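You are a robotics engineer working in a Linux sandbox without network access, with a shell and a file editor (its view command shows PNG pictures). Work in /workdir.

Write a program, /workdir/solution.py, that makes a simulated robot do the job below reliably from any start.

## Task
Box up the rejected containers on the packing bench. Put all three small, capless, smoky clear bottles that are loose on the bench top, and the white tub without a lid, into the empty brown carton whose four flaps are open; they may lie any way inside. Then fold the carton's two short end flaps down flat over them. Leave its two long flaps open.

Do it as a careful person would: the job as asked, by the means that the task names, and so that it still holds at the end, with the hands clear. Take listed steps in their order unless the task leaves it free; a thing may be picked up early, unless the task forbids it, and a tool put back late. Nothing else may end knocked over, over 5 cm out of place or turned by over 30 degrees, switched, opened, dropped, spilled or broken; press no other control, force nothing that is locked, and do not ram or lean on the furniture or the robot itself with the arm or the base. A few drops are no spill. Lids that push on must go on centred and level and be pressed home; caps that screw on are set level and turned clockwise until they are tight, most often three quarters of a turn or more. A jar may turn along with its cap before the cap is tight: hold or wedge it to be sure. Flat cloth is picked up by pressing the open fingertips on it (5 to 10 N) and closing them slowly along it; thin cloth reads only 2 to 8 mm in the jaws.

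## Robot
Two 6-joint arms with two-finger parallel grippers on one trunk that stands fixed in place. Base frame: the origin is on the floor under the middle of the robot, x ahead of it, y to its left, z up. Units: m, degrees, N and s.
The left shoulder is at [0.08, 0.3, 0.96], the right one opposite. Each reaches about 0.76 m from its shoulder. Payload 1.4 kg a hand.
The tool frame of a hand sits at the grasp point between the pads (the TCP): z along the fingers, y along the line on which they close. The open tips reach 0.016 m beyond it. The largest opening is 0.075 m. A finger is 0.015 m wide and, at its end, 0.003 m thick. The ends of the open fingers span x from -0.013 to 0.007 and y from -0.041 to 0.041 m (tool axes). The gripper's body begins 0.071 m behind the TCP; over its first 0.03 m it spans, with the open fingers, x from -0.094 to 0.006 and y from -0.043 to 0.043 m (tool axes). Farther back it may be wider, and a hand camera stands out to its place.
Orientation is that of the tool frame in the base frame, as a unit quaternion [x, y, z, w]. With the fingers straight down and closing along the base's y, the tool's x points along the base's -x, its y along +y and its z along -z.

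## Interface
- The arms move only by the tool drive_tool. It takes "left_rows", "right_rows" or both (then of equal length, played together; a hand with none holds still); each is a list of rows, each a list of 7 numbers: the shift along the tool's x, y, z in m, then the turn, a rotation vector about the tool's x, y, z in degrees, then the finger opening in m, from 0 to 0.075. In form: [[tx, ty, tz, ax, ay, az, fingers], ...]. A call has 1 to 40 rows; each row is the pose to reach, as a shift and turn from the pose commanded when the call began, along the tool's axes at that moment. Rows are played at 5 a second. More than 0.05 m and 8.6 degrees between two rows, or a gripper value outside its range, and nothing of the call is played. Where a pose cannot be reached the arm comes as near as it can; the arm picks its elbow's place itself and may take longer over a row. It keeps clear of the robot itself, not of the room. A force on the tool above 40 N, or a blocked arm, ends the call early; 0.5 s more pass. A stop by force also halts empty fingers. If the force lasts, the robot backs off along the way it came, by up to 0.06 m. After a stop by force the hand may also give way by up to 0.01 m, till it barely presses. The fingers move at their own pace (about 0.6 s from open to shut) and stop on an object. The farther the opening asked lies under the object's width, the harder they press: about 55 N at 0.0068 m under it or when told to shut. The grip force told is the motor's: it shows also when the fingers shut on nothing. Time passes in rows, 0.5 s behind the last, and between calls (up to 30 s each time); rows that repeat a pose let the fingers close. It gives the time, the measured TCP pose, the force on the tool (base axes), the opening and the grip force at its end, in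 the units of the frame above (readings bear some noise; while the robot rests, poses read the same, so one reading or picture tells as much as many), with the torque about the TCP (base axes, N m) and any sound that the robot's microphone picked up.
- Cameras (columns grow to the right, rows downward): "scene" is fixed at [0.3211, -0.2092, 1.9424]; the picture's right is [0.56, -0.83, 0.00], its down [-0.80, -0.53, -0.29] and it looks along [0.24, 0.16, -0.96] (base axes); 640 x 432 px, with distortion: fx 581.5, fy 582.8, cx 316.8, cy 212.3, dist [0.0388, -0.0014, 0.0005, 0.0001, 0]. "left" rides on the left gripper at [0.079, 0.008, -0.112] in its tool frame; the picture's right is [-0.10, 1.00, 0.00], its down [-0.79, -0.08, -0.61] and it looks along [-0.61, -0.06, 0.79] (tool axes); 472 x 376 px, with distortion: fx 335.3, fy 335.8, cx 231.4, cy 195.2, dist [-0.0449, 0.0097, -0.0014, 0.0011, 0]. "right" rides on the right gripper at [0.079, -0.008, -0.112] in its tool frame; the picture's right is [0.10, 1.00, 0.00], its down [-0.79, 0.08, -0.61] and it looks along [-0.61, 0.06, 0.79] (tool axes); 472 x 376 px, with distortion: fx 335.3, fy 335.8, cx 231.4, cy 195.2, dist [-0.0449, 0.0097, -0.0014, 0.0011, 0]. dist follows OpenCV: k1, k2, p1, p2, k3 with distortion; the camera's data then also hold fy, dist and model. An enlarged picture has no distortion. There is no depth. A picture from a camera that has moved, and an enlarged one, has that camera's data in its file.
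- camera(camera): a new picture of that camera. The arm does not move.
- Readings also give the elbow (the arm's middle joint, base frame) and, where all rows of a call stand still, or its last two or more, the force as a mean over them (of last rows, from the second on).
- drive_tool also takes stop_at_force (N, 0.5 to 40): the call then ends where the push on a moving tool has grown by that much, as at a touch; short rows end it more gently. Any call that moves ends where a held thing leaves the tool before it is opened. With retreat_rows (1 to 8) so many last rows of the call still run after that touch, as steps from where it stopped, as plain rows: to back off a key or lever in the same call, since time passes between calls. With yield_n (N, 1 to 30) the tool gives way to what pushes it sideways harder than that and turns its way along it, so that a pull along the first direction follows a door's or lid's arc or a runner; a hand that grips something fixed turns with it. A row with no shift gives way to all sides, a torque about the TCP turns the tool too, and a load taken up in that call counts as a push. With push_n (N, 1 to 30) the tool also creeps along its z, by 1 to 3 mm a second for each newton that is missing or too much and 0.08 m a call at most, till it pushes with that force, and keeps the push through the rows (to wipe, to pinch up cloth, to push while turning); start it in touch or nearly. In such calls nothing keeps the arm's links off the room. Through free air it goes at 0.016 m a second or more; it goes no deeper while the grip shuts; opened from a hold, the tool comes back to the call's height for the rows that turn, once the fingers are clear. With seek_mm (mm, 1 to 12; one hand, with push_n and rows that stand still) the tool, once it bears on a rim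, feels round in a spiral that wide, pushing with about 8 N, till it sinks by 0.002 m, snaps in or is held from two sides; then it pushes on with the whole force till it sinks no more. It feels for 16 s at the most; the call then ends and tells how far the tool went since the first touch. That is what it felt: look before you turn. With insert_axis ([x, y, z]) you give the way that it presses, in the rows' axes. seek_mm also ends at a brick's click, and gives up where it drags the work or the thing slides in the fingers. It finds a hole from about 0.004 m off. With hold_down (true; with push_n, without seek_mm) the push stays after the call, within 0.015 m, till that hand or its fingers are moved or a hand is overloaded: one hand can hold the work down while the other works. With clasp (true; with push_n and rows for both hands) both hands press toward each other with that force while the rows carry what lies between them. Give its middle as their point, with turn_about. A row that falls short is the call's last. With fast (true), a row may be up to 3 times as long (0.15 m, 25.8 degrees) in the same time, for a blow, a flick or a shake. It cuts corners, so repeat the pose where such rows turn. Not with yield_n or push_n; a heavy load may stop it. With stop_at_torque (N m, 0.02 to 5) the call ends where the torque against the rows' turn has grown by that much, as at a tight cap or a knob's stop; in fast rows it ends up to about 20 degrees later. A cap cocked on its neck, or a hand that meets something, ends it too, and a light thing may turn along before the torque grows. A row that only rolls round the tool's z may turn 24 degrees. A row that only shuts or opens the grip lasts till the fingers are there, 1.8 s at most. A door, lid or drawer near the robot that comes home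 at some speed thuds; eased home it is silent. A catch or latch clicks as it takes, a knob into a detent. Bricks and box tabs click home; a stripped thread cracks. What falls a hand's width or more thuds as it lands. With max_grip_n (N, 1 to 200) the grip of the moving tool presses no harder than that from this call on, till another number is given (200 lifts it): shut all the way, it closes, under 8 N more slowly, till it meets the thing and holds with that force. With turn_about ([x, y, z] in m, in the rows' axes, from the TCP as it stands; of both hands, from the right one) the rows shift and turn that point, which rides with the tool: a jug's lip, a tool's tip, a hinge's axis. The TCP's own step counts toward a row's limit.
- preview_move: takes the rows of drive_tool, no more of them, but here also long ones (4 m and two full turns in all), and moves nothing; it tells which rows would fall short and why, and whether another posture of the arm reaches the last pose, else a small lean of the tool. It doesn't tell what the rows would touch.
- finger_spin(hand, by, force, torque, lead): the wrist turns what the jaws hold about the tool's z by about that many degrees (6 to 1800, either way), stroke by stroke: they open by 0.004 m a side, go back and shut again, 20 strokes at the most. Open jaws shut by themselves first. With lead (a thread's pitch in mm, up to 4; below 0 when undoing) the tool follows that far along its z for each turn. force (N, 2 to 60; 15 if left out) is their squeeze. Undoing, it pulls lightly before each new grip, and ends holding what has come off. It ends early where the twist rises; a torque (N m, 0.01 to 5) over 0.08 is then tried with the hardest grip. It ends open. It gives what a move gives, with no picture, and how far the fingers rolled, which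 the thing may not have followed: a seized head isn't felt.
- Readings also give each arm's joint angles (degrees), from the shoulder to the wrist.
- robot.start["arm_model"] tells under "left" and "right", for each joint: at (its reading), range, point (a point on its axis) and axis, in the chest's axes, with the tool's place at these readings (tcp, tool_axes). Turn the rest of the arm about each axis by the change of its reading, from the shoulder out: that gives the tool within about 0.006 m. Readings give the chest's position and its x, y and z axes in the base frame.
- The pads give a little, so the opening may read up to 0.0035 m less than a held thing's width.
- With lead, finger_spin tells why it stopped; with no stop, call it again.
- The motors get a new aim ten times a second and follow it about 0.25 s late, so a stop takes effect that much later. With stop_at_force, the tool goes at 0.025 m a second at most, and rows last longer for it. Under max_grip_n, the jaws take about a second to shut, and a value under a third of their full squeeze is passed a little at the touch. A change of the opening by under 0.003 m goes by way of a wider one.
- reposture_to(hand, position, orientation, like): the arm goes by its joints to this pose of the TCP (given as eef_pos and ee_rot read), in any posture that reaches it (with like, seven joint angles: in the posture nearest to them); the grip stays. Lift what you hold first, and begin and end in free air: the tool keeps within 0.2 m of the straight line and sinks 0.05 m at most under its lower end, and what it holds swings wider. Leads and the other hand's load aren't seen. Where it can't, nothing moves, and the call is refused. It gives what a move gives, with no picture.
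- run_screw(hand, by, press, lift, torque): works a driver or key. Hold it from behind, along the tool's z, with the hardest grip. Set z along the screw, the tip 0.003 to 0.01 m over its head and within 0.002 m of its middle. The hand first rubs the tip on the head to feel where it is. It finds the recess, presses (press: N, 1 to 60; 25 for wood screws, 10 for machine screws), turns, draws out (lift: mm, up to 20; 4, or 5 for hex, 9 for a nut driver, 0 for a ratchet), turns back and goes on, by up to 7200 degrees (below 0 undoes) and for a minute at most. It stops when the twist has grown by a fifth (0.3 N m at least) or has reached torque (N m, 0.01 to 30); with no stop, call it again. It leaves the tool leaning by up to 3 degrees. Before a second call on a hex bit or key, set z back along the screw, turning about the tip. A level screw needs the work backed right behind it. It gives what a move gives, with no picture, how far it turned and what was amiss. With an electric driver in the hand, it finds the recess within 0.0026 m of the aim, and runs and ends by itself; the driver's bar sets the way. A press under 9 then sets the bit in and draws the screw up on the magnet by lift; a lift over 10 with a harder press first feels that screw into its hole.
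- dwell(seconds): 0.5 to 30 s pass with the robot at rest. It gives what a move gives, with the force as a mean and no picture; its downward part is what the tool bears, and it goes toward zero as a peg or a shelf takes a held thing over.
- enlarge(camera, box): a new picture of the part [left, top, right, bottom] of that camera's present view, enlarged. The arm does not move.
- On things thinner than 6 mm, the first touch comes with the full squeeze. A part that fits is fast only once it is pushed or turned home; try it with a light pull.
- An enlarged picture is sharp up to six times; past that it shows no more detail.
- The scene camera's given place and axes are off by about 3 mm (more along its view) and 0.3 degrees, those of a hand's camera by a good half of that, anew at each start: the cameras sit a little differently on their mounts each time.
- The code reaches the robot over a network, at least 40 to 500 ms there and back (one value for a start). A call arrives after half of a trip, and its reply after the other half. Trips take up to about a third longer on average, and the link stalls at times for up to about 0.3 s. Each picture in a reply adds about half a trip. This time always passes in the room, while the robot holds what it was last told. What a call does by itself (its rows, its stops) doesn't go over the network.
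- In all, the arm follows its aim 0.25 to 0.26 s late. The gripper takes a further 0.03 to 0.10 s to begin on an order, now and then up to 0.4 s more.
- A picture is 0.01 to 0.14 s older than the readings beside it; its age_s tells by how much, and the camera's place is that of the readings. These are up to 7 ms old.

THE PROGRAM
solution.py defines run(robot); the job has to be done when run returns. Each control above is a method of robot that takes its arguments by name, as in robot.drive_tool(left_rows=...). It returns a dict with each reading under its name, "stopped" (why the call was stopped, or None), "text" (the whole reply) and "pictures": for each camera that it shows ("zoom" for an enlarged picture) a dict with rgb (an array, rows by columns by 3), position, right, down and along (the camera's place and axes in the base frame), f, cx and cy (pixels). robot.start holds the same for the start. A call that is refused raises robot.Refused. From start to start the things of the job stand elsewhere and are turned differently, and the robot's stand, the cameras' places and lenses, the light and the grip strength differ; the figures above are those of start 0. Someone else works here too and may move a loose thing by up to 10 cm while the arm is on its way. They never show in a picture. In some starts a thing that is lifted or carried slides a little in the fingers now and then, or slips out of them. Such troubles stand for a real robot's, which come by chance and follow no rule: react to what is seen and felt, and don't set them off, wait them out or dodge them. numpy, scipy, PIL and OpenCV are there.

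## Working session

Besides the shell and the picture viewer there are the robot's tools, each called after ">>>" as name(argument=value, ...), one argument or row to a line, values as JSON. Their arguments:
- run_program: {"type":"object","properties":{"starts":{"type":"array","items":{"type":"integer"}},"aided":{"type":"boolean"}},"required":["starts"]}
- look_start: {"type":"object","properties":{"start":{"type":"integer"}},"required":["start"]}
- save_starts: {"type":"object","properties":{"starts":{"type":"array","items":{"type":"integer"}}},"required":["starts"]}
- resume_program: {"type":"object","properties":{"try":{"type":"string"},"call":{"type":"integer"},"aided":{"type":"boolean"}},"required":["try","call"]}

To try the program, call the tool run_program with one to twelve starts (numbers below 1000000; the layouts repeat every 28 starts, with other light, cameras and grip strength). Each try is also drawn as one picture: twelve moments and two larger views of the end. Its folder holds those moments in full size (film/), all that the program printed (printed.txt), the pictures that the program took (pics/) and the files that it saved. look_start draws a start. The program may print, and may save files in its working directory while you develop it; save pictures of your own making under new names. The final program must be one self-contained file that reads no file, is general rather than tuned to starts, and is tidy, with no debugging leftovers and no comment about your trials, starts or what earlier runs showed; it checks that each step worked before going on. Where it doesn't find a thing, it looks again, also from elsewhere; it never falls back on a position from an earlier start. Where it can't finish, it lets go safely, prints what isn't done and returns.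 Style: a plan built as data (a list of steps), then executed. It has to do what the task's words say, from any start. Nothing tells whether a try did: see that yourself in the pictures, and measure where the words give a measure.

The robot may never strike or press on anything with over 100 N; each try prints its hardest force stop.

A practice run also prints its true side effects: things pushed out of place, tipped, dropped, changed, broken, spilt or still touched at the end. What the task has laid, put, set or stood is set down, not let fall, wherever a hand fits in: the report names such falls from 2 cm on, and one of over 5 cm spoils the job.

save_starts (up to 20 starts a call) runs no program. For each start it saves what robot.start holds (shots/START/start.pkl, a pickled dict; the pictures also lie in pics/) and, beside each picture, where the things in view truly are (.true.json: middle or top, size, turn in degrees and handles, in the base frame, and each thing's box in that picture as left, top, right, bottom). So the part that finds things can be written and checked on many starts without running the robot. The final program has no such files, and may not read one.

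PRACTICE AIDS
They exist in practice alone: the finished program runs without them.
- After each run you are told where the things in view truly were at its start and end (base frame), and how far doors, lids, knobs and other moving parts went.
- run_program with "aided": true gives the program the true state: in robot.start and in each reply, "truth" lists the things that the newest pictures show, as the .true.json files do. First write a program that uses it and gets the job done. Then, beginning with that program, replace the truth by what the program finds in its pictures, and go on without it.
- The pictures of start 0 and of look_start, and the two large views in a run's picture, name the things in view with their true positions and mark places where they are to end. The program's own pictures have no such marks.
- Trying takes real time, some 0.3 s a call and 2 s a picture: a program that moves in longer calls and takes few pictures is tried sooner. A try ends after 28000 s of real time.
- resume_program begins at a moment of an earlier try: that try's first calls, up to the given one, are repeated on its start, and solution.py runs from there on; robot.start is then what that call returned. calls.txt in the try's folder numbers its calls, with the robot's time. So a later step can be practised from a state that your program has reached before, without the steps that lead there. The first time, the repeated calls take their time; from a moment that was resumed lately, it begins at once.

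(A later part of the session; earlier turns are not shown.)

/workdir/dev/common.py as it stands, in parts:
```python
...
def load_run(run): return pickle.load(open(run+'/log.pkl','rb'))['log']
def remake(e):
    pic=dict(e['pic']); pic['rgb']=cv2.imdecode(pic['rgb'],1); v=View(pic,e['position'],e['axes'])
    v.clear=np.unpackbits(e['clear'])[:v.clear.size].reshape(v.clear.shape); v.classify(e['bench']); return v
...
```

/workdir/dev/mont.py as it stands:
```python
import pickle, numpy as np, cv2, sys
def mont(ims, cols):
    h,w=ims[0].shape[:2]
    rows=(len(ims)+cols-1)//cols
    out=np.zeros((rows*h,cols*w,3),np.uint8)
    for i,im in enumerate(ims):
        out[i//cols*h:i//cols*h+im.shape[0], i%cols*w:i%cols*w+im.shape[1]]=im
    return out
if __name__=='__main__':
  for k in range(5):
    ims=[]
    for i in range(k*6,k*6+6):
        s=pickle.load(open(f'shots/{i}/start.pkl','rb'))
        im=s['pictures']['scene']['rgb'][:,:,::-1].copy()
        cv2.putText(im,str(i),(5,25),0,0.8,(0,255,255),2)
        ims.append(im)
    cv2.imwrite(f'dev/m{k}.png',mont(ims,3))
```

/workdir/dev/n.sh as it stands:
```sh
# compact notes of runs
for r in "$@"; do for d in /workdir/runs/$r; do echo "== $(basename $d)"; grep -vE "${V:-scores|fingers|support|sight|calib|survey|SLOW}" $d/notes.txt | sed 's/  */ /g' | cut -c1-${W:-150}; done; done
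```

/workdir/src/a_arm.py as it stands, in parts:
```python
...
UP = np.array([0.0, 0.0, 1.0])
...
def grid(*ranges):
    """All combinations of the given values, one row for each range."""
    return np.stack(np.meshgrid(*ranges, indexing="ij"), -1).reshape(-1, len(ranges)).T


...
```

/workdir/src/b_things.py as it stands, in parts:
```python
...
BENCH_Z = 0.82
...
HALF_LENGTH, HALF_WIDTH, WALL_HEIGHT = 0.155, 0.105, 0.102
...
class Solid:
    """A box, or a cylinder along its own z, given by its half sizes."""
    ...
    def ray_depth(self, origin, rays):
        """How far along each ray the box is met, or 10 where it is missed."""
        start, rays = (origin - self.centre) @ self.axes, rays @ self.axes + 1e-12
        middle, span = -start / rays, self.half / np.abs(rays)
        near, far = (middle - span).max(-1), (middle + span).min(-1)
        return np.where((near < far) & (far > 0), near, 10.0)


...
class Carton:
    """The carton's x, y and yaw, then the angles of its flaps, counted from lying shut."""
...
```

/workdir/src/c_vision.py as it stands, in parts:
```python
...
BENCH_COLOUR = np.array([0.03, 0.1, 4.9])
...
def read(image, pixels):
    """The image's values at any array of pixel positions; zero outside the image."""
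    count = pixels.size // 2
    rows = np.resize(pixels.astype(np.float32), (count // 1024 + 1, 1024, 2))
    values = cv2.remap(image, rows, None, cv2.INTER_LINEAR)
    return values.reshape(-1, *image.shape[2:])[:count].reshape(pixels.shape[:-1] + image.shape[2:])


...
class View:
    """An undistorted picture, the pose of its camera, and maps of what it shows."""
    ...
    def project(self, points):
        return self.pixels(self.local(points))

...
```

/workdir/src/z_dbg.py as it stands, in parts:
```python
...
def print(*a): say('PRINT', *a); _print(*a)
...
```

>>> run_program(
  starts=[64,73,75,82,83,74],
  aided=true,
)

```text
start 64: the program ran to its end; ended at 84 s after 41 calls; force stops 0; side effects: none; picture: runs/013_start64/film.png
truly, at the start (base frame, m): retained sample bottle middle [0.636, -0.251, 0.862], turned -92.0 degrees; bench carton middle [0.575, -0.051, 0.871], turned -94.0 degrees; retained sample bottle middle [0.516, 0.201, 0.862], turned 119.0 degrees; cracked bottle middle [0.681, -0.356, 0.862], turned 149.0 degrees; small tub middle [0.541, 0.421, 0.869], turned -49.0 degrees; bench carton first short flap middle [0.563, -0.212, 0.968], turned to 100.0 degrees (shut 0.0, open 115.0); bench carton second short flap middle [0.587, 0.113, 0.968], turned to 103.0 degrees (shut 0.0, open 115.0); bench carton second long flap middle [0.456, -0.042, 0.972], turned to 109.0 degrees (shut 0.0, open 115.0); tool drawer middle [0.624, -0.4, 0.695], slid to 0.0 (shut 0.0, open 0.36); bench carton first long flap middle [0.692, -0.06, 0.973], turned to 106.0 degrees (shut 0.0, open 115.0)
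truly, at the end (base frame, m): retained sample bottle middle [0.636, -0.251, 0.862], turned -92.0 degrees; bench carton middle [0.575, -0.051, 0.871], turned -94.0 degrees; retained sample bottle middle [0.516, 0.201, 0.862], turned 119.0 degrees; cracked bottle middle [0.681, -0.356, 0.862], turned 149.0 degrees; small tub middle [0.541, 0.421, 0.869], turned -49.0 degrees; bench carton first short flap middle [0.563, -0.212, 0.968], turned to 100.0 degrees (shut 0.0, open 115.0); bench carton second short flap middle [0.587, 0.113, 0.968], turned to 103.0 degrees (shut 0.0, open 115.0); bench carton second long flap middle [0.456, -0.042, 0.972], turned to 109.0 degrees (shut 0.0, open 115.0)
truly, parts that move: bench carton first short flap turns from 0 (shut) to 115 (open) degrees: 100 at the start, 100 to 100 on the way, 100 at the end; bench carton second short flap turns from 0 (shut) to 115 (open) degrees: 103 at the start, 103 to 103 on the way, 103 at the end; bench carton second long flap turns from 0 (shut) to 115 (open) degrees: 109 at the start, 109 to 109 on the way, 109 at the end; tool drawer slides from 0 (shut) to 360 (open) mm: 0 at the start, 0 to 0 on the way, 0 at the end; bench carton first long flap turns from 0 (shut) to 115 (open) degrees: 106 at the start, 106 to 106 on the way, 106 at the end; scale tare button slides from 0 (shut) to 5 (open) mm: -0 at the start, -0 to -0 on the way, -0 at the end; packed carton first long flap turns from 0 (shut) to 115 (open) degrees: 3.7 at the start, 3.7 to 3.7 on the way, 3.7 at the end; packed carton second short flap turns from 0 (shut) to 115 (open) degrees: -0 at the start, -0 to -0 on the way, -0 at the end
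calibrate the left arm: the left camera does not show the carton as expected
calibrate the left arm: the left camera does not show the carton as expected
calibrate the left arm: the left camera does not show the carton as expected
Not done: calibrate the left arm; calibrate the right arm; find the containers; pack container 1 of 4; pack container 2 of 4; pack container 3 of 4; pack container 4 of 4; fold the short flaps

start 73: the program ran to its end; ended at 261 s after 112 calls; force stops 0; side effects: none; picture: runs/013_start73/film.png
truly, at the start (base frame, m): retained sample bottle middle [0.674, -0.202, 0.862], turned 19.0 degrees; bench carton middle [0.6, 0.0, 0.871], turned -90.0 degrees; retained sample bottle middle [0.64, 0.345, 0.862], turned 149.0 degrees; cracked bottle middle [0.525, -0.217, 0.862], turned 100.0 degrees; small tub middle [0.572, 0.221, 0.869], turned 22.0 degrees; bench carton first short flap middle [0.6, -0.162, 0.968], turned to 100.0 degrees (shut 0.0, open 115.0); bench carton second short flap middle [0.6, 0.164, 0.968], turned to 103.0 degrees (shut 0.0, open 115.0); tool drawer middle [0.624, -0.4, 0.695], slid to 0.0 (shut 0.0, open 0.36); bench carton second long flap middle [0.48, 0.0, 0.972], turned to 109.0 degrees (shut 0.0, open 115.0); bench carton first long flap middle [0.717, 0.0, 0.973], turned to 106.0 degrees (shut 0.0, open 115.0)
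truly, at the end (base frame, m): retained sample bottle middle [0.586, 0.081, 0.868], turned 25.0 degrees; bench carton middle [0.6, 0.0, 0.871], turned -90.0 degrees; retained sample bottle middle [0.621, -0.079, 0.868], turned 76.0 degrees; cracked bottle middle [0.639, 0.028, 0.868], turned 102.0 degrees; small tub middle [0.58, 0.002, 0.875], turned 32.0 degrees; bench carton first short flap middle [0.6, -0.104, 0.92], turned to -0.0 degrees (shut 0.0, open 115.0); bench carton second short flap middle [0.6, 0.104, 0.92], turned to -0.0 degrees (shut 0.0, open 115.0)
truly, parts that move: bench carton first short flap turns from 0 (shut) to 115 (open) degrees: 100 at the start, -0 to 100 on the way, -0 at the end; bench carton second short flap turns from 0 (shut) to 115 (open) degrees: 103 at the start, -0 to 103 on the way, -0 at the end; tool drawer slides from 0 (shut) to 360 (open) mm: 0 at the start, 0 to 0 on the way, 0 at the end; bench carton second long flap turns from 0 (shut) to 115 (open) degrees: 109 at the start, 109 to 109.1 on the way, 109.1 at the end; bench carton first long flap turns from 0 (shut) to 115 (open) degrees: 106 at the start, 106 to 106.1 on the way, 106.1 at the end; packed carton first long flap turns from 0 (shut) to 115 (open) degrees: 3.7 at the start, 3.7 to 3.7 on the way, 3.7 at the end; packed carton second short flap turns from 0 (shut) to 115 (open) degrees: -0 at the start, -0 to -0 on the way, -0 at the end; packed carton second long flap turns from 0 (shut) to 115 (open) degrees: 6.7 at the start, 6.7 to 6.7 on the way, 6.7 at the end
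The containers are in the carton and its short flaps are down.

start 75: the program ran to its end; ended at 280 s after 116 calls; force stops 0; side effects: none; picture: runs/013_start75/film.png
truly, at the start (base frame, m): retained sample bottle middle [0.718, -0.26, 0.862], turned -75.0 degrees; bench carton middle [0.65, 0.0, 0.871], turned -90.0 degrees; retained sample bottle middle [0.654, 0.247, 0.862], turned -163.0 degrees; cracked bottle middle [0.679, -0.447, 0.862], turned -93.0 degrees; small tub middle [0.585, 0.412, 0.869], turned 142.0 degrees; bench carton first short flap middle [0.65, -0.162, 0.968], turned to 100.0 degrees (shut 0.0, open 115.0); bench carton second short flap middle [0.65, 0.164, 0.968], turned to 103.0 degrees (shut 0.0, open 115.0); bench carton second long flap middle [0.53, 0.0, 0.972], turned to 109.0 degrees (shut 0.0, open 115.0); tool drawer middle [0.674, -0.4, 0.695], slid to 0.0 (shut 0.0, open 0.36)
truly, at the end (base frame, m): retained sample bottle middle [0.713, -0.065, 0.868], turned -57.0 degrees; bench carton middle [0.649, 0.0, 0.871], turned -90.0 degrees; retained sample bottle middle [0.637, -0.014, 0.868], turned 131.0 degrees; cracked bottle middle [0.639, 0.032, 0.868], turned -11.0 degrees; small tub middle [0.695, 0.013, 0.875], turned 90.0 degrees; bench carton first short flap middle [0.648, -0.105, 0.92], turned to -0.0 degrees (shut 0.0, open 115.0); bench carton second short flap middle [0.649, 0.104, 0.92], turned to -0.0 degrees (shut 0.0, open 115.0)
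truly, parts that move: bench carton first short flap turns from 0 (shut) to 115 (open) degrees: 100 at the start, -0 to 100 on the way, -0 at the end; bench carton second short flap turns from 0 (shut) to 115 (open) degrees: 103 at the start, -0 to 103 on the way, -0 at the end; bench carton second long flap turns from 0 (shut) to 115 (open) degrees: 109 at the start, 109 to 109.1 on the way, 109.1 at the end; tool drawer slides from 0 (shut) to 360 (open) mm: 0 at the start, 0 to 0 on the way, 0 at the end; bench carton first long flap turns from 0 (shut) to 115 (open) degrees: 106 at the start, 106 to 106.1 on the way, 106.1 at the end; scale tare button slides from 0 (shut) to 5 (open) mm: -0 at the start, -0 to -0 on the way, -0 at the end; packed carton first long flap turns from 0 (shut) to 115 (open) degrees: 3.7 at the start, 3.7 to 3.7 on the way, 3.7 at the end; packed carton second short flap turns from 0 (shut) to 115 (open) degrees: -0 at the start, -0 to -0 on the way, -0 at the end
The containers are in the carton and its short flaps are down.

start 82: the program ran to its end; ended at 363 s after 148 calls; force stops 0; side effects: none; picture: runs/013_start82/film.png
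truly, at the start (base frame, m): retained sample bottle middle [0.57, -0.313, 0.862], turned -18.0 degrees; bench carton middle [0.629, -0.01, 0.871], turned -86.0 degrees; retained sample bottle middle [0.71, 0.257, 0.862], turned 141.0 degrees; cracked bottle middle [0.738, -0.302, 0.862], turned -147.0 degrees; small tub middle [0.73, 0.406, 0.869], turned -100.0 degrees; bench carton first short flap middle [0.641, -0.171, 0.968], turned to 100.0 degrees (shut 0.0, open 115.0); bench carton second short flap middle [0.617, 0.154, 0.968], turned to 103.0 degrees (shut 0.0, open 115.0); bench carton second long flap middle [0.51, -0.019, 0.972], turned to 109.0 degrees (shut 0.0, open 115.0); tool drawer middle [0.674, -0.4, 0.695], slid to 0.0 (shut 0.0, open 0.36)
truly, at the end (base frame, m): retained sample bottle middle [0.574, 0.037, 0.868], turned 63.0 degrees; bench carton middle [0.629, -0.01, 0.871], turned -86.0 degrees; retained sample bottle middle [0.679, 0.056, 0.868], turned 127.0 degrees; cracked bottle middle [0.614, 0.069, 0.868], turned -112.0 degrees; small tub middle [0.645, -0.018, 0.875], turned -165.0 degrees; bench carton first short flap middle [0.637, -0.114, 0.92], turned to -0.0 degrees (shut 0.0, open 115.0); bench carton second short flap middle [0.621, 0.094, 0.92], turned to -0.0 degrees (shut 0.0, open 115.0)
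truly, parts that move: bench carton first short flap turns from 0 (shut) to 115 (open) degrees: 100 at the start, -0 to 100 on the way, -0 at the end; bench carton second short flap turns from 0 (shut) to 115 (open) degrees: 103 at the start, -0 to 103 on the way, -0 at the end; bench carton second long flap turns from 0 (shut) to 115 (open) degrees: 109 at the start, 109 to 109.2 on the way, 109.2 at the end; tool drawer slides from 0 (shut) to 360 (open) mm: 0 at the start, 0 to 0 on the way, 0 at the end; bench carton first long flap turns from 0 (shut) to 115 (open) degrees: 106 at the start, 106 to 106.1 on the way, 106.1 at the end; packed carton first long flap turns from 0 (shut) to 115 (open) degrees: 3.7 at the start, 3.7 to 3.7 on the way, 3.7 at the end; packed carton second short flap turns from 0 (shut) to 115 (open) degrees: -0 at the start, -0 to -0 on the way, -0 at the end; packed carton second long flap turns from 0 (shut) to 115 (open) degrees: 6.7 at the start, 6.7 to 6.7 on the way, 6.7 at the end
pack container 2 of 4: the bottle is no longer where it was
pack container 3 of 4: something held the arm back
The containers are in the carton and its short flaps are down.

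start 83: the program ran to its end; ended at 67 s after 41 calls; force stops 0; side effects: none; picture: runs/013_start83/film.png
truly, at the start (base frame, m): retained sample bottle middle [0.579, -0.251, 0.862], turned 36.0 degrees; bench carton middle [0.6, -0.05, 0.871], turned -90.0 degrees; retained sample bottle middle [0.503, 0.186, 0.862], turned 180.0 degrees; cracked bottle middle [0.687, -0.343, 0.862], turned 26.0 degrees; small tub middle [0.678, 0.262, 0.869], turned 87.0 degrees; bench carton first short flap middle [0.6, -0.212, 0.968], turned to 100.0 degrees (shut 0.0, open 115.0); bench carton second short flap middle [0.6, 0.114, 0.968], turned to 103.0 degrees (shut 0.0, open 115.0); bench carton second long flap middle [0.48, -0.05, 0.972], turned to 109.0 degrees (shut 0.0, open 115.0); tool drawer middle [0.624, -0.45, 0.695], slid to 0.0 (shut 0.0, open 0.36); bench carton first long flap middle [0.717, -0.05, 0.973], turned to 106.0 degrees (shut 0.0, open 115.0); packed carton first long flap middle [0.817, 0.418, 0.928], turned to 3.7 degrees (shut 0.0, open 115.0)
truly, at the end (base frame, m): retained sample bottle middle [0.579, -0.251, 0.862], turned 36.0 degrees; bench carton middle [0.6, -0.05, 0.871], turned -90.0 degrees; retained sample bottle middle [0.503, 0.186, 0.862], turned 180.0 degrees; cracked bottle middle [0.687, -0.343, 0.862], turned 26.0 degrees; small tub middle [0.678, 0.262, 0.869], turned 87.0 degrees; bench carton first short flap middle [0.6, -0.212, 0.968], turned to 100.0 degrees (shut 0.0, open 115.0); bench carton second short flap middle [0.6, 0.114, 0.968], turned to 103.0 degrees (shut 0.0, open 115.0); bench carton second long flap middle [0.48, -0.05, 0.972], turned to 109.0 degrees (shut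 0.0, open 115.0)
truly, parts that move: bench carton first short flap turns from 0 (shut) to 115 (open) degrees: 100 at the start, 100 to 100 on the way, 100 at the end; bench carton second short flap turns from 0 (shut) to 115 (open) degrees: 103 at the start, 103 to 103 on the way, 103 at the end; bench carton second long flap turns from 0 (shut) to 115 (open) degrees: 109 at the start, 109 to 109 on the way, 109 at the end; tool drawer slides from 0 (shut) to 360 (open) mm: 0 at the start, 0 to 0 on the way, 0 at the end; bench carton first long flap turns from 0 (shut) to 115 (open) degrees: 106 at the start, 106 to 106 on the way, 106 at the end; packed carton first long flap turns from 0 (shut) to 115 (open) degrees: 3.7 at the start, 3.7 to 3.7 on the way, 3.7 at the end; packed carton second short flap turns from 0 (shut) to 115 (open) degrees: -0 at the start, -0 to -0 on the way, -0 at the end; packed carton second long flap turns from 0 (shut) to 115 (open) degrees: 6.7 at the start, 6.7 to 6.7 on the way, 6.7 at the end
calibrate the left arm: the left camera does not show the carton as expected
calibrate the left arm: the left camera does not show the carton as expected
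calibrate the left arm: the left camera does not show the carton as expected
Not done: calibrate the left arm; calibrate the right arm; find the containers; pack container 1 of 4; pack container 2 of 4; pack container 3 of 4; pack container 4 of 4; fold the short flaps

start 74: the program ran to its end; ended at 265 s after 119 calls; force stops 0; side effects: none; picture: runs/013_start74/film.png
truly, at the start (base frame, m): retained sample bottle middle [0.557, -0.344, 0.862], turned 157.0 degrees; bench carton middle [0.596, -0.003, 0.871], turned 94.0 degrees; retained sample bottle middle [0.661, 0.216, 0.862], turned 47.0 degrees; cracked bottle middle [0.637, -0.392, 0.862], turned 105.0 degrees; small tub middle [0.607, 0.315, 0.869], turned 95.0 degrees; bench carton first short flap middle [0.584, 0.158, 0.968], turned to 100.0 degrees (shut 0.0, open 115.0); bench carton second short flap middle [0.609, -0.167, 0.968], turned to 103.0 degrees (shut 0.0, open 115.0); bench carton first long flap middle [0.479, -0.012, 0.973], turned to 106.0 degrees (shut 0.0, open 115.0); tool drawer middle [0.624, -0.45, 0.695], slid to 0.0 (shut 0.0, open 0.36); bench carton second long flap middle [0.715, 0.006, 0.972], turned to 109.0 degrees (shut 0.0, open 115.0)
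truly, at the end (base frame, m): retained sample bottle middle [0.633, 0.051, 0.868], turned -150.0 degrees; bench carton middle [0.596, -0.003, 0.871], turned 94.0 degrees; retained sample bottle middle [0.615, -0.083, 0.868], turned 32.0 degrees; cracked bottle middle [0.592, 0.094, 0.868], turned -161.0 degrees; small tub middle [0.611, -0.008, 0.875], turned 42.0 degrees; bench carton first short flap middle [0.588, 0.101, 0.92], turned to -0.0 degrees (shut 0.0, open 115.0); bench carton second short flap middle [0.604, -0.107, 0.92], turned to -0.0 degrees (shut 0.0, open 115.0); bench carton first long flap middle [0.479, -0.012, 0.973], turned to 106.1 degrees (shut 0.0, open 115.0)
truly, parts that move: bench carton first short flap turns from 0 (shut) to 115 (open) degrees: 100 at the start, -0 to 100 on the way, -0 at the end; bench carton second short flap turns from 0 (shut) to 115 (open) degrees: 103 at the start, -0 to 103 on the way, -0 at the end; bench carton first long flap turns from 0 (shut) to 115 (open) degrees: 106 at the start, 106 to 106.1 on the way, 106.1 at the end; tool drawer slides from 0 (shut) to 360 (open) mm: 0 at the start, 0 to 0 on the way, 0 at the end; bench carton second long flap turns from 0 (shut) to 115 (open) degrees: 109 at the start, 109 to 109.1 on the way, 109.1 at the end; scale tare button slides from 0 (shut) to 5 (open) mm: -0 at the start, -0 to -0 on the way, -0 at the end; print button slides from 0 (shut) to 5 (open) mm: -0 at the start, -0 to -0 on the way, -0 at the end; packed carton first long flap turns from 0 (shut) to 115 (open) degrees: 3.7 at the start, 3.7 to 3.7 on the way, 3.7 at the end
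pack container 2 of 4: the bottle is no longer where it was
The containers are in the carton and its short flaps are down.
```

```bash
cd /workdir; V="xxxx" W=200 sh dev/n.sh '013_start64' '013_start83'; V="scores|fingers|sight|survey|SLOW" W=200 sh dev/n.sh 013_start73 013_start75 013_start82 013_start74; cat dev/look.py
```

```text
== 013_start64
 5.7 carton now [573.8 -52.1 -4.3 101.1 99. 107.5 104.9]
 31.8 support [74. 2. 72. 14. 22.]
 31.8 PRINT calibrate the left arm: the left camera does not show the carton as expected
 57.5 support [72. 1. 71. 15. 22.]
 57.5 PRINT calibrate the left arm: the left camera does not show the carton as expected
 83.2 support [73. 2. 71. 14. 21.]
 83.2 PRINT calibrate the left arm: the left camera does not show the carton as expected
 83.2 PRINT Not done: calibrate the left arm; calibrate the right arm; find the containers; pack container 1 of 4; pack container 2 of 4; pack container 3 of 4; pack container 4 of 4; fold the short f
 83.2 flaps [('first short flap', 100.0), ('second short flap', 103.0), ('second long flap', 109.0)]
== 013_start83
 4.7 carton now [600.8 -52.3 0.2 102.4 99.3 109. 104.4]
 25.6 support [70. 1. 74. 6. 2.]
 25.6 PRINT calibrate the left arm: the left camera does not show the carton as expected
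 46.2 support [70. 1. 75. 7. 3.]
 46.2 PRINT calibrate the left arm: the left camera does not show the carton as expected
 66.9 support [69. 2. 75. 7. 3.]
 66.9 PRINT calibrate the left arm: the left camera does not show the carton as expected
 66.9 PRINT Not done: calibrate the left arm; calibrate the right arm; find the containers; pack container 1 of 4; pack container 2 of 4; pack container 3 of 4; pack container 4 of 4; fold the short f
 66.9 flaps [('first short flap', 100.0), ('second short flap', 103.0), ('second long flap', 109.0)]
== 013_start73
 4.5 carton now [609.3 1.3 0. 102.9 99.9 109.3 105.3]
 23.6 support [66. 72. 69. 67. 71.]
 23.6 calib [-0.1 0.1 -0.1 0.2 1.5 -1. ] [ 5.5 -2.3 2.8] [ 0.1 -0.1 -0. ] [ 0.1 0.1 -1.5] [103. 99.7 109.3 104.9]
 43.0 support [58. 67. 57. 51. 34.]
 43.0 calib [ 0.4 -0.3 0.5 0.2 -1.2 0.7] [ 9. 1.4 -0. ] [ 0.1 -0.1 0. ] [ 0.6 -0. -1.1] [102.4 99.9 109.5 104. ]
 43.0 grasp left b[649, 347]e[9, 2, 0] 5/58 score 22
 74.7 released at [ 15.9 -91.7 876.8] tilt 11 -57/56
 85.3 grasp right b[532, -215]e[7, 2, 0] 45/66 score 19
 114.2 track right [1.9 2.1 9.5] [ 0. -0.2 -1. 0.1 0.2 -0.1]
 116.0 released at [ 47.5 47.4 881.3] tilt 10 44/57
 126.6 grasp left t[582, 224]e[10, 3, -1] -75/58 score 19
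 155.6 released at [-16.3 -14.4 881.7] tilt 10 -66/48
 165.3 grasp right b[685, -203]e[11, -1, 0] 65/66 score 14
 202.5 released at [-14.9 92.2 875.6] tilt 9 68/58
 247.3 flap angle 0
 256.3 flap angle 0
 260.8 PRINT The containers are in the carton and its short flaps are down.
 260.8 flaps [('first short flap', -0.0), ('second short flap', -0.0), ('second long flap', 109.1), ('first long flap', 106.1)]
== 013_start75
 4.7 carton now [652.5 5.9 -0.2 103.5 100.8 108.7 106. ]
 24.2 support [70. 75. 74. 70. 68.]
 24.2 calib [ 0.2 0.3 0.3 1.4 -1.7 -0.5] [ 6.6 10.6 1.6] [ 0. 0.1 -0. ] [ 1.5 1.3 -1.9] [102.8 100.3 109.2 105.6]
 44.2 support [54. 63. 59. 50. 38.]
 44.2 calib [-0. 0.1 -0.3 -3.7 0.1 2.1] [-17.7 3.5 1. ] [ 0.2 -0. -0. ] [ 0.4 1.2 -1.5] [102.1 100.1 109.4 105.5]
 44.2 grasp right b[720, -256]e[2, 4, 0] 5/58 score 22
 77.2 released at [ 57.1 -60.8 886.5] tilt 9 19/64
 79.0 track right [ 1.1 -0.9 -13.5] [-0.1 1.7 -1.1 0.5 0.1 -0. ]
 89.8 grasp left t[589, 419]e[4, 7, -1] 10/58 score 22
 120.5 released at [ 45.5 7.7 881.2] tilt 5 -41/62
 132.3 grasp right b[680, -445]e[1, 2, 0] -15/58 score 22
 153.8 path gap 6
 160.6 track right [ 3.2 -0. -13.7] [-0.1 1. 0.2 0. 0.1 0.3]
 167.2 track right [ -1.1 -0.4 -10.3] [-0. 0.2 1.5 -0.8 0.2 0.1]
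 169.1 track right [-0.3 0.3 14. ] [ 0. -2.3 2.3 -1.6 0.1 -0.1]
 171.6 released at [-14.4 30.7 898.5] tilt 13 59/59
 182.9 grasp left b[654, 248]e[0, 1, 0] -20/66 score 20
 218.8 released at [-15.7 -30.7 874. ] tilt 9 -77/64
 265.9 flap angle 2
 275.6 flap angle 0
 280.4 PRINT The containers are in the carton and its short flaps are down.
 280.4 flaps [('first short flap', -0.0), ('second short flap', -0.0), ('second long flap', 109.1), ('first long flap', 106.1)]
== 013_start82
 4.8 carton now [627.6 -10.3 4.4 102.7 99.7 109.1 106.1]
 26.6 support [64. 75. 75. 66. 66.]
 26.6 calib [ 0.3 0.2 -0.2 -1.9 -1.1 -2.3] [-13.9 2. 0.4] [-0.2 -0.1 -0. ] [-1.9 -1.3 0.1] [103.2 99.8 108.9 105.7]
 47.0 support [59. 63. 61. 51. 35.]
 47.0 calib [ 1. -0.5 -0.2 -0.7 -1.6 1.1] [-4.8 -3.1 -1.9] [ 0.2 -0.1 0.1] [ 0.3 -1.3 -1.2] [102.2 100.1 109. 105.4]
 47.0 grasp right b[564, -312]e[-6, 1, 0] 0/58 score 22
 80.4 released at [-14. 30.2 875.7] tilt 1 73/58
 90.9 grasp right b[735, -303]e[-3, -1, 0] 0/58 score 22
 98.4 PRINT pack container 2 of 4: the bottle is no longer where it was
 108.0 grasp left b[708, 256]e[-2, -1, 0] -5/58 score 22
 141.2 released at [ 61.4 59.9 874.2] tilt 1 -17/57
 143.1 track left [ -0.7 1.3 -15.9] [ 0.1 0.8 1.3 -0.9 -0.1 0.1]
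 153.0 grasp left t[729, 406]e[-1, 0, -1] 10/58 score 22
 182.2 track left [ -1.2 1.5 -18.7] [ 0.1 3.7 -4.7 3.4 -0. -0.2]
 188.5 PRINT pack container 3 of 4: something held the arm back
 190.6 track left [ -4.8 1.1 -12.4] [-0.1 -2.3 6.8 -3.3 -0.1 -0. ]
 193.1 path gap -15
 201.9 track left [ -3.2 -0.3 -10.2] [-0. -0. 1.4 0.1 0.2 0.1]
 205.3 released at [132.3 407.4 868.2] tilt 0 10/58
 215.7 grasp left t[678, 400]e[-1, 1, -1] 10/58 score 22
 247.9 released at [ 14.7 -15.6 879.8] tilt 6 -50/61
 259.8 grasp right b[712, -227]e[-4, -1, 0] 50/66 score 17
 289.2 track right [-4.4 -0.9 13.8] [-0. -0. -2.7 2.1 0.1 -0.1]
 299.2 released at [-14.3 90.2 876.3] tilt 6 75/63
 348.2 flap angle 0
 357.8 flap angle 2
 362.7 PRINT The containers are in the carton and its short flaps are down.
 362.7 flaps [('first short flap', -0.0), ('second short flap', -0.0), ('second long flap', 109.2), ('first long flap', 106.1)]
== 013_start74
 4.6 carton now [596.7 1.3 4.4 99.2 102.3 105.4 108.8]
 24.2 support [62. 74. 73. 65. 68.]
 24.2 calib [-0.2 -0.2 0.2 -0.4 -0. 1.7] [-2.4 5.2 -0.8] [-0.1 -0.1 -0. ] [-3.1 1.4 1.1] [100.2 103.3 106.2 108.3]
 42.9 support [62. 66. 59. 48. 35.]
 42.9 calib [ 0.6 -0.5 0.3 1.8 -1.2 -0.3] [ 8.4 4.3 -0.3] [-0.1 -0. 0. ] [-0.4 -0.5 1.7] [100. 102.9 106.3 107.3]
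 42.9 grasp right b[559, -338]e[2, 6, 0] -5/58 score 22
 75.0 released at [ 49. 62.9 877.2] tilt 2 49/56
 85.5 grasp right b[638, -386]e[1, 6, 0] -10/58 score 22
 91.3 PRINT pack container 2 of 4: the bottle is no longer where it was
 98.3 grasp right b[680, -457]e[1, 7, 0] -15/58 score 22
 131.0 released at [ -1.1 109. 876. ] tilt 13 81/60
 141.6 grasp left t[608, 319]e[1, 4, -1] 0/58 score 22
 170.4 released at [ 13.3 -13.8 879.1] tilt 4 -51/57
 180.8 grasp left b[663, 220]e[2, 4, 0] -65/62 score 19
 203.1 track left [-1.9 0.5 10.9] [-0. -0.5 -0.7 -0. -0. 0.2]
 212.3 released at [ 0.7 -90.8 875.5] tilt 12 -66/59
 251.1 flap angle 0
 260.2 flap angle 2
 264.7 PRINT The containers are in the carton and its short flaps are down.
 264.7 flaps [('first short flap', -0.0), ('second short flap', -0.0), ('first long flap', 106.1), ('second long flap', 109.1)]
exec(open('dev/common.py').read())
# usage: run t0 t1 [cams]
ims=[]; a=sys.argv[1:]
while a:
  run,t0,t1,cams=a[:4]; a=a[4:]
  for e in load_run(glob.glob('runs/*'+run)[-1]):
    if float(t0)<=e['t']<=float(t1) and e['cam'][0] in cams:
        v=remake(e); im=image(v)
        for it in true_items(e):
            if v.local(it.centre)[2]>0.05: draw_item(im,v,it)
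        if e['cam']!='scene': im=im[::-1,::-1].copy()
        k=min(472/im.shape[1],376/im.shape[0]); im=cv2.resize(im,None,fx=k,fy=k,interpolation=cv2.INTER_AREA); pad=np.zeros((376,472,3),np.uint8); pad[:im.shape[0],:im.shape[1]]=im
        cv2.putText(pad,'%s %s %.0f'%(run,e['cam'],e['t']),(5,20),0,0.6,(0,255,255),1); ims.append(pad)
cv2.imwrite('dev/v.png',mont(ims[:12],min(4,len(ims))))
```

```bash
cd /workdir; cat dev/common.py; OMP_NUM_THREADS=1 python3 dev/look.py 013_start64 0 31 l 013_start83 0 25 l
```

```text
import sys,pickle,glob,time,json,os; sys.path.insert(0,'dev')
for f in sorted(glob.glob('src/[a-y]_*.py')): exec(compile(open(f).read(),f,'exec'))
from mont import mont
np.set_printoptions(precision=2,suppress=True,linewidth=200)
def is_item(t): return 'bottle' in t['name'] or 'tub' in t['name']
def kind_of(t): return 'bottle' if 'bottle' in t['name'] else 'tub'
def load_layout(i):
    th={}
    for c in ['scene','left','right']:
        for t in json.load(open(f'shots/{i}/pics/000_{c}.true.json'))['things']: th[(t['name'],tuple(t['centre']))]=t
    return list(th.values())
def from_truth(th):
    c=[t for t in th if t['name']=='bench carton'][0]; fl=(103,100,109,106) if c['yaw']<0 else (100,103,106,109)
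    return Carton([*c['centre'][:2],c['yaw']%180-90,*fl]),[Item(kind_of(t),t['centre']) for t in th if is_item(t)]
def draw_item(im,v,it,col=(0,255,0),k=1):
    h,r,a,_=contour_marks(it.kind)[:,:,None]; aside=unit(np.cross(unit(it.centre-v.position),it.axis)); away=np.cross(it.axis,aside)
    for u in v.project(it.centre+h*it.axis+r*(np.cos(np.radians(a))*aside+np.sin(np.radians(a))*away)): cv2.circle(im,tuple((((u+.5)*k-.5)*16).round().astype(int)),14,col,-1,cv2.LINE_AA,4)
def load_run(run): return pickle.load(open(run+'/log.pkl','rb'))['log']
def remake(e):
    pic=dict(e['pic']); pic['rgb']=cv2.imdecode(pic['rgb'],1); v=View(pic,e['position'],e['axes'])
    v.clear=np.unpackbits(e['clear'])[:v.clear.size].reshape(v.clear.shape); v.classify(e['bench']); return v
def image(v):
    im=(np.exp(np.dstack([v.colour[...,2]-v.colour[...,1],v.colour[...,2],v.colour[...,2]+v.colour[...,0]]))-6).clip(0,255).astype(np.uint8).copy(); im[v.clear==0]//=2; return im
def true_items(e):
    return [Item(kind_of(t),t['centre']) for t in e['truth'] or [] if is_item(t) and t['tilt']<5]
```

View /workdir/dev/v.png

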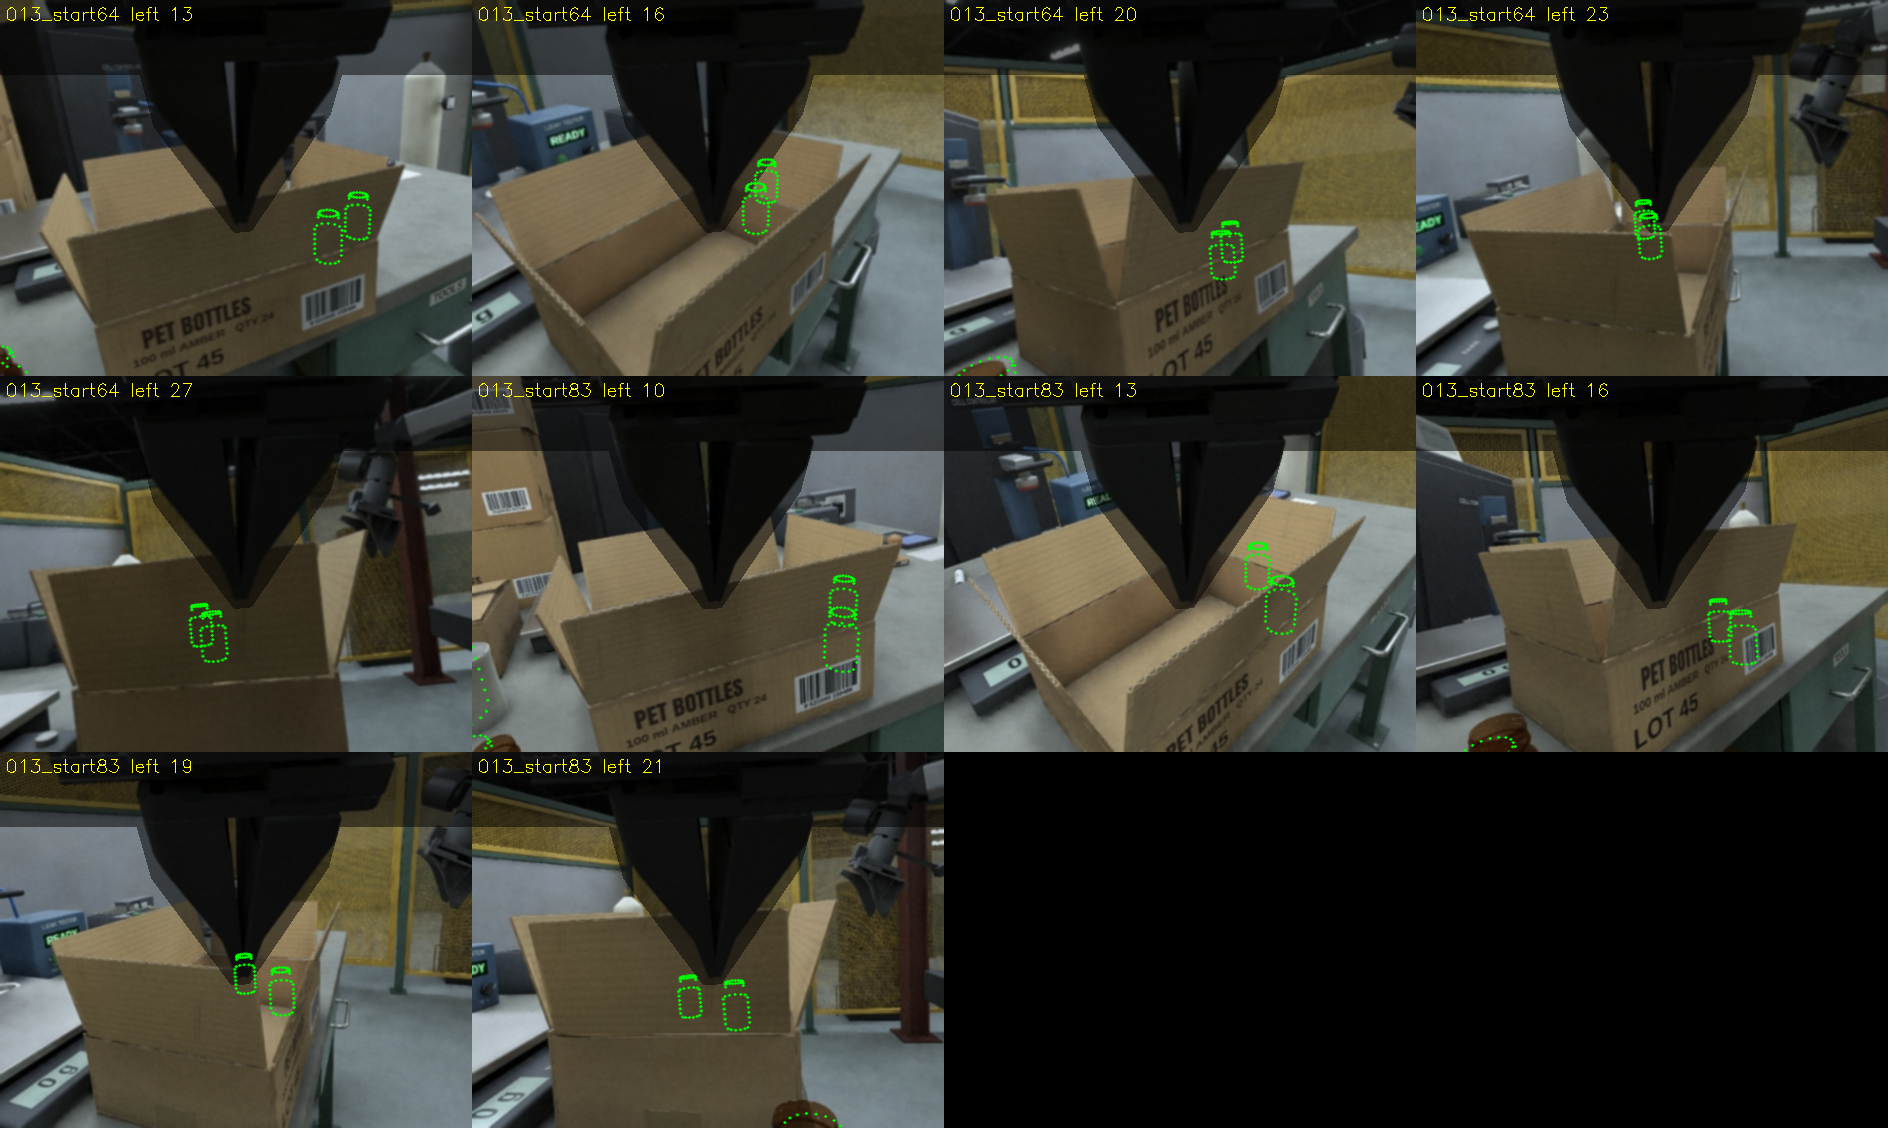

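```bash
cd /workdir; cat > dev/c1.py <<'E'
exec(open('dev/common.py').read())
ims=[]
for run in sys.argv[1:]:
    for e in [e for e in load_run('runs/'+run) if e['cam']=='left'][:5]:
        v=remake(e); print(run,e['t'],e['bench'])
        ims.append(np.dstack([(v.cardboard*255).astype(np.uint8)]*3)[::-1,::-1].copy())
cv2.imwrite('dev/v.png',cv2.resize(mont(ims,5),None,fx=.6,fy=.6))
E
OMP_NUM_THREADS=1 python3 dev/c1.py 013_start64 013_start83 013_start73
```

```text
013_start64 12.6 [-0.07 -0.    5.07]
013_start64 15.9 [0.09 0.22 4.74]
013_start64 19.6 [-0.06  0.01  4.69]
013_start64 23.3 [0.1  0.22 4.69]
013_start64 26.6 [0.1  0.22 4.69]
013_start83 10.5 [-0.06  0.01  5.  ]
013_start83 13.2 [0.08 0.21 4.96]
013_start83 16.0 [-0.06  0.01  4.76]
013_start83 18.8 [0.09 0.23 4.81]
013_start83 21.1 [0.09 0.23 4.81]
013_start73 9.7 [-0.01  0.07  5.1 ]
013_start73 12.1 [-0.01  0.08  4.97]
013_start73 14.9 [0.   0.08 5.02]
013_start73 17.5 [-0.    0.06  5.14]
013_start73 19.5 [-0.    0.06  5.09]
```

View /workdir/dev/v.png

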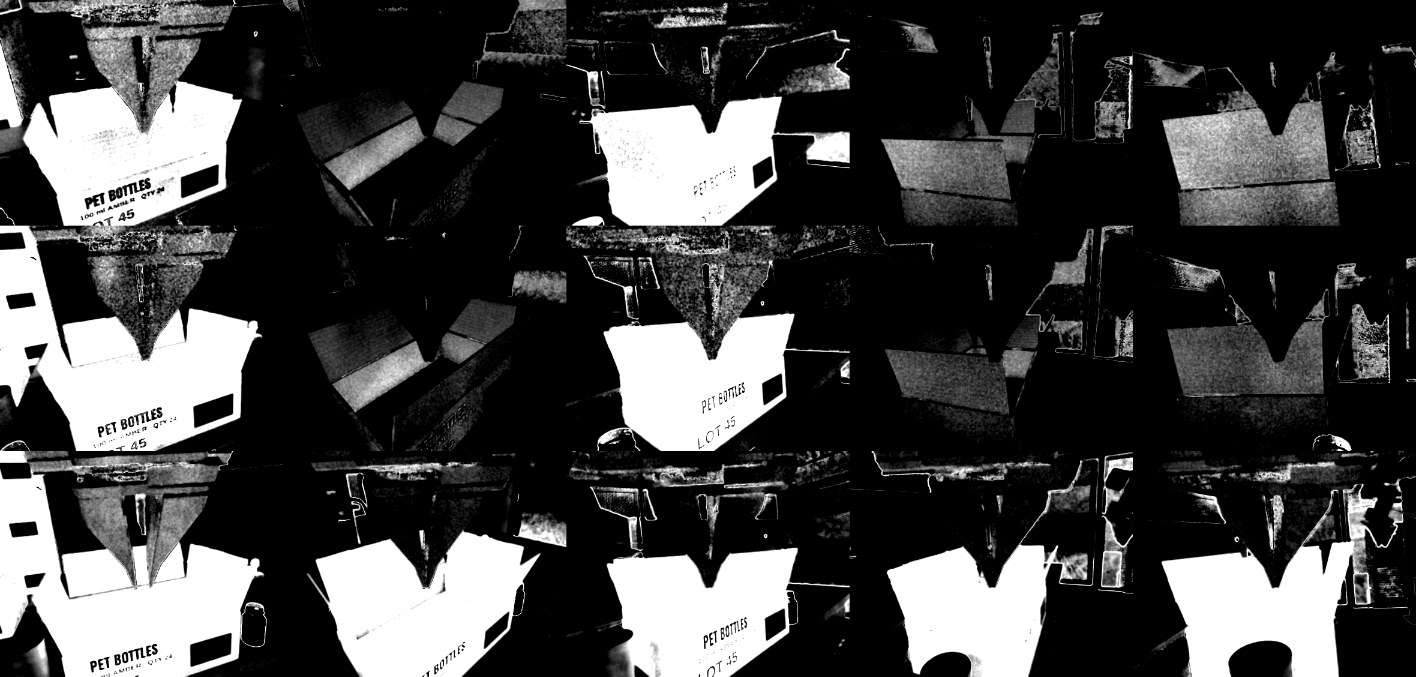

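```bash
cd /workdir; cat > dev/c2.py <<'E'
exec(open('dev/common.py').read())
from collections import defaultdict
def samples(v,carton):
    x, y = grid(np.arange(0.55, 0.73, 0.01), np.arange(-0.6, 0.6, 0.01))
    pts=np.c_[x, y, 0 * x + BENCH_Z]
    if carton is not None:
        box=Solid(carton.origin+BENCH_Z*UP,carton.axes,(HALF_WIDTH+0.05,HALF_LENGTH+0.04,0.22))
        pts=pts[box.ray_depth(v.position,pts-v.position)>1]
    px=v.project(pts)
    return read(v.colour,px)[read(v.clear,px)>0]
for run in sorted(glob.glob('runs/0[01][0-9]_*')):
    if not os.path.exists(run+'/log.pkl') or run<'runs/009': continue
    out=defaultdict(list); none=Counter()
    for e in load_run(run):
        pic=dict(e['pic']); pic['rgb']=cv2.imdecode(pic['rgb'],1); v=View(pic,e['position'],e['axes'])
        v.clear=np.unpackbits(e['clear'])[:v.clear.size].reshape(v.clear.shape)
        c=samples(v,None if e['carton'] is None else Carton(e['carton']))
        c=c[(np.abs(c - BENCH_COLOUR) < [0.25, 0.25, 1.2]).all(1)]
        if len(c)>40: out[e['cam']].append(np.median(c,0))
        else: none[e['cam']]+=1
    print(run[5:],*['%s %d/%d %s..%s'%(k[0],len(v),none[k],(np.min(v,0)*100).round().astype(int),(np.max(v,0)*100).round().astype(int)) for k,v in sorted(out.items())])
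E
OMP_NUM_THREADS=1 python3 dev/c2.py | sed 's/  */ /g'
```

```text
009_start0 l 3/8 [ 2 13 487]..[ 2 15 512] r 3/7 [ 5 12 501]..[ 6 14 509] s 28/0 [ 3 15 485]..[ 4 16 496]
009_start13 l 4/6 [ 9 14 487]..[ 9 15 504] r 6/4 [ 8 10 477]..[ 8 12 507] s 25/0 [ 7 12 469]..[ 22 33 501]
009_start23 l 4/7 [ 2 10 512]..[ 2 11 522] r 4/6 [ 5 15 485]..[ 6 15 503] s 14/14 [ 0 12 467]..[ 17 33 483]
009_start24 l 3/7 [ 0 11 459]..[ 2 15 512] r 6/4 [ 0 9 479]..[ 1 13 504] s 25/0 [ 1 12 470]..[ 2 13 490]
010_start30 l 3/6 [ 5 14 496]..[ 5 17 505] r 6/3 [ 3 10 510]..[ 4 12 522] s 23/0 [ 5 15 494]..[ 5 15 501]
010_start32 l 6/4 [ 1 8 455]..[ 3 14 522] r 3/7 [ 2 10 511]..[ 2 12 515] s 24/0 [ 2 10 491]..[ 17 31 496]
010_start34 l 5/5 [ 3 8 509]..[ 4 9 526] r 3/7 [ 0 4 498]..[ 1 7 504] s 24/0 [ 3 6 486]..[ 10 10 502]
010_start37 l 2/8 [ -3 8 491]..[ -3 8 496] r 6/4 [ 4 10 489]..[ 5 14 507] s 24/0 [ 4 9 477]..[ 20 30 482]
010_start38 l 5/6 [ 2 9 494]..[ 2 10 507] r 6/4 [ 6 11 499]..[ 7 14 506] s 27/0 [ 5 10 484]..[ 6 12 489]
010_start39 l 3/9 [ 6 13 511]..[ 6 13 515] r 5/5 [ 6 14 501]..[ 7 16 510] s 27/0 [ 6 13 493]..[ 7 14 501]
011_start30 l 4/9 [ 5 14 494]..[ 5 17 505] r 6/8 [ 3 10 511]..[ 4 12 519] s 27/0 [ 5 15 494]..[ 5 15 501]
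011_start37 l 2/10 [ -3 8 491]..[ -3 8 496] r 6/6 [ 4 10 488]..[ 6 14 507] s 24/0 [ 4 9 477]..[ 20 30 482]
011_start40 l 7/5 [ -2 3 489]..[ -1 6 502] r 5/7 [ 3 7 477]..[ 4 9 505] s 24/0 [ 4 8 485]..[ 19 28 500]
011_start42 l 3/9 [ 2 6 516]..[ 4 9 541] r 6/6 [ 1 6 494]..[ 3 9 513] s 24/0 [ 1 7 489]..[ 2 9 495]
012_start43 l 10/8 [ 0 3 482]..[ 2 7 513] r 8/10 [ 2 6 488]..[ 4 9 508] s 24/0 [ 0 4 480]..[ 16 26 497]
012_start44 l 7/11 [ 1 12 489]..[ 1 14 501] r 10/8 [ 4 11 499]..[ 5 14 516] s 24/0 [ 6 14 480]..[ 7 16 491]
013_start64 l 1/14 [ -7 0 510]..[ -7 0 510] s 5/0 [ -2 7 481]..[ 2 13 488]
013_start73 l 4/6 [ -1 6 505]..[ 0 8 513] r 1/9 [ 2 8 502]..[ 2 8 502] s 24/0 [ -3 5 470]..[ 13 27 483]
013_start74 l 5/5 [ -1 7 490]..[ 0 10 510] r 4/7 [ 6 14 484]..[ 7 15 494] s 27/0 [ 4 12 477]..[ 5 13 489]
013_start75 l 6/4 [ 4 9 489]..[ 5 12 514] r 4/6 [ 12 15 471]..[ 13 16 495] s 24/0 [ 7 11 495]..[ 22 33 506]
013_start82 l 4/8 [ -5 3 510]..[ -4 5 539] r 3/8 [ 1 8 516]..[ 2 10 528] s 31/0 [ 0 8 498]..[ 15 29 512]
013_start83 l 3/12 [ -6 1 502]..[ -6 1 504] s 5/0 [ -1 3 500]..[ 14 24 506]
```

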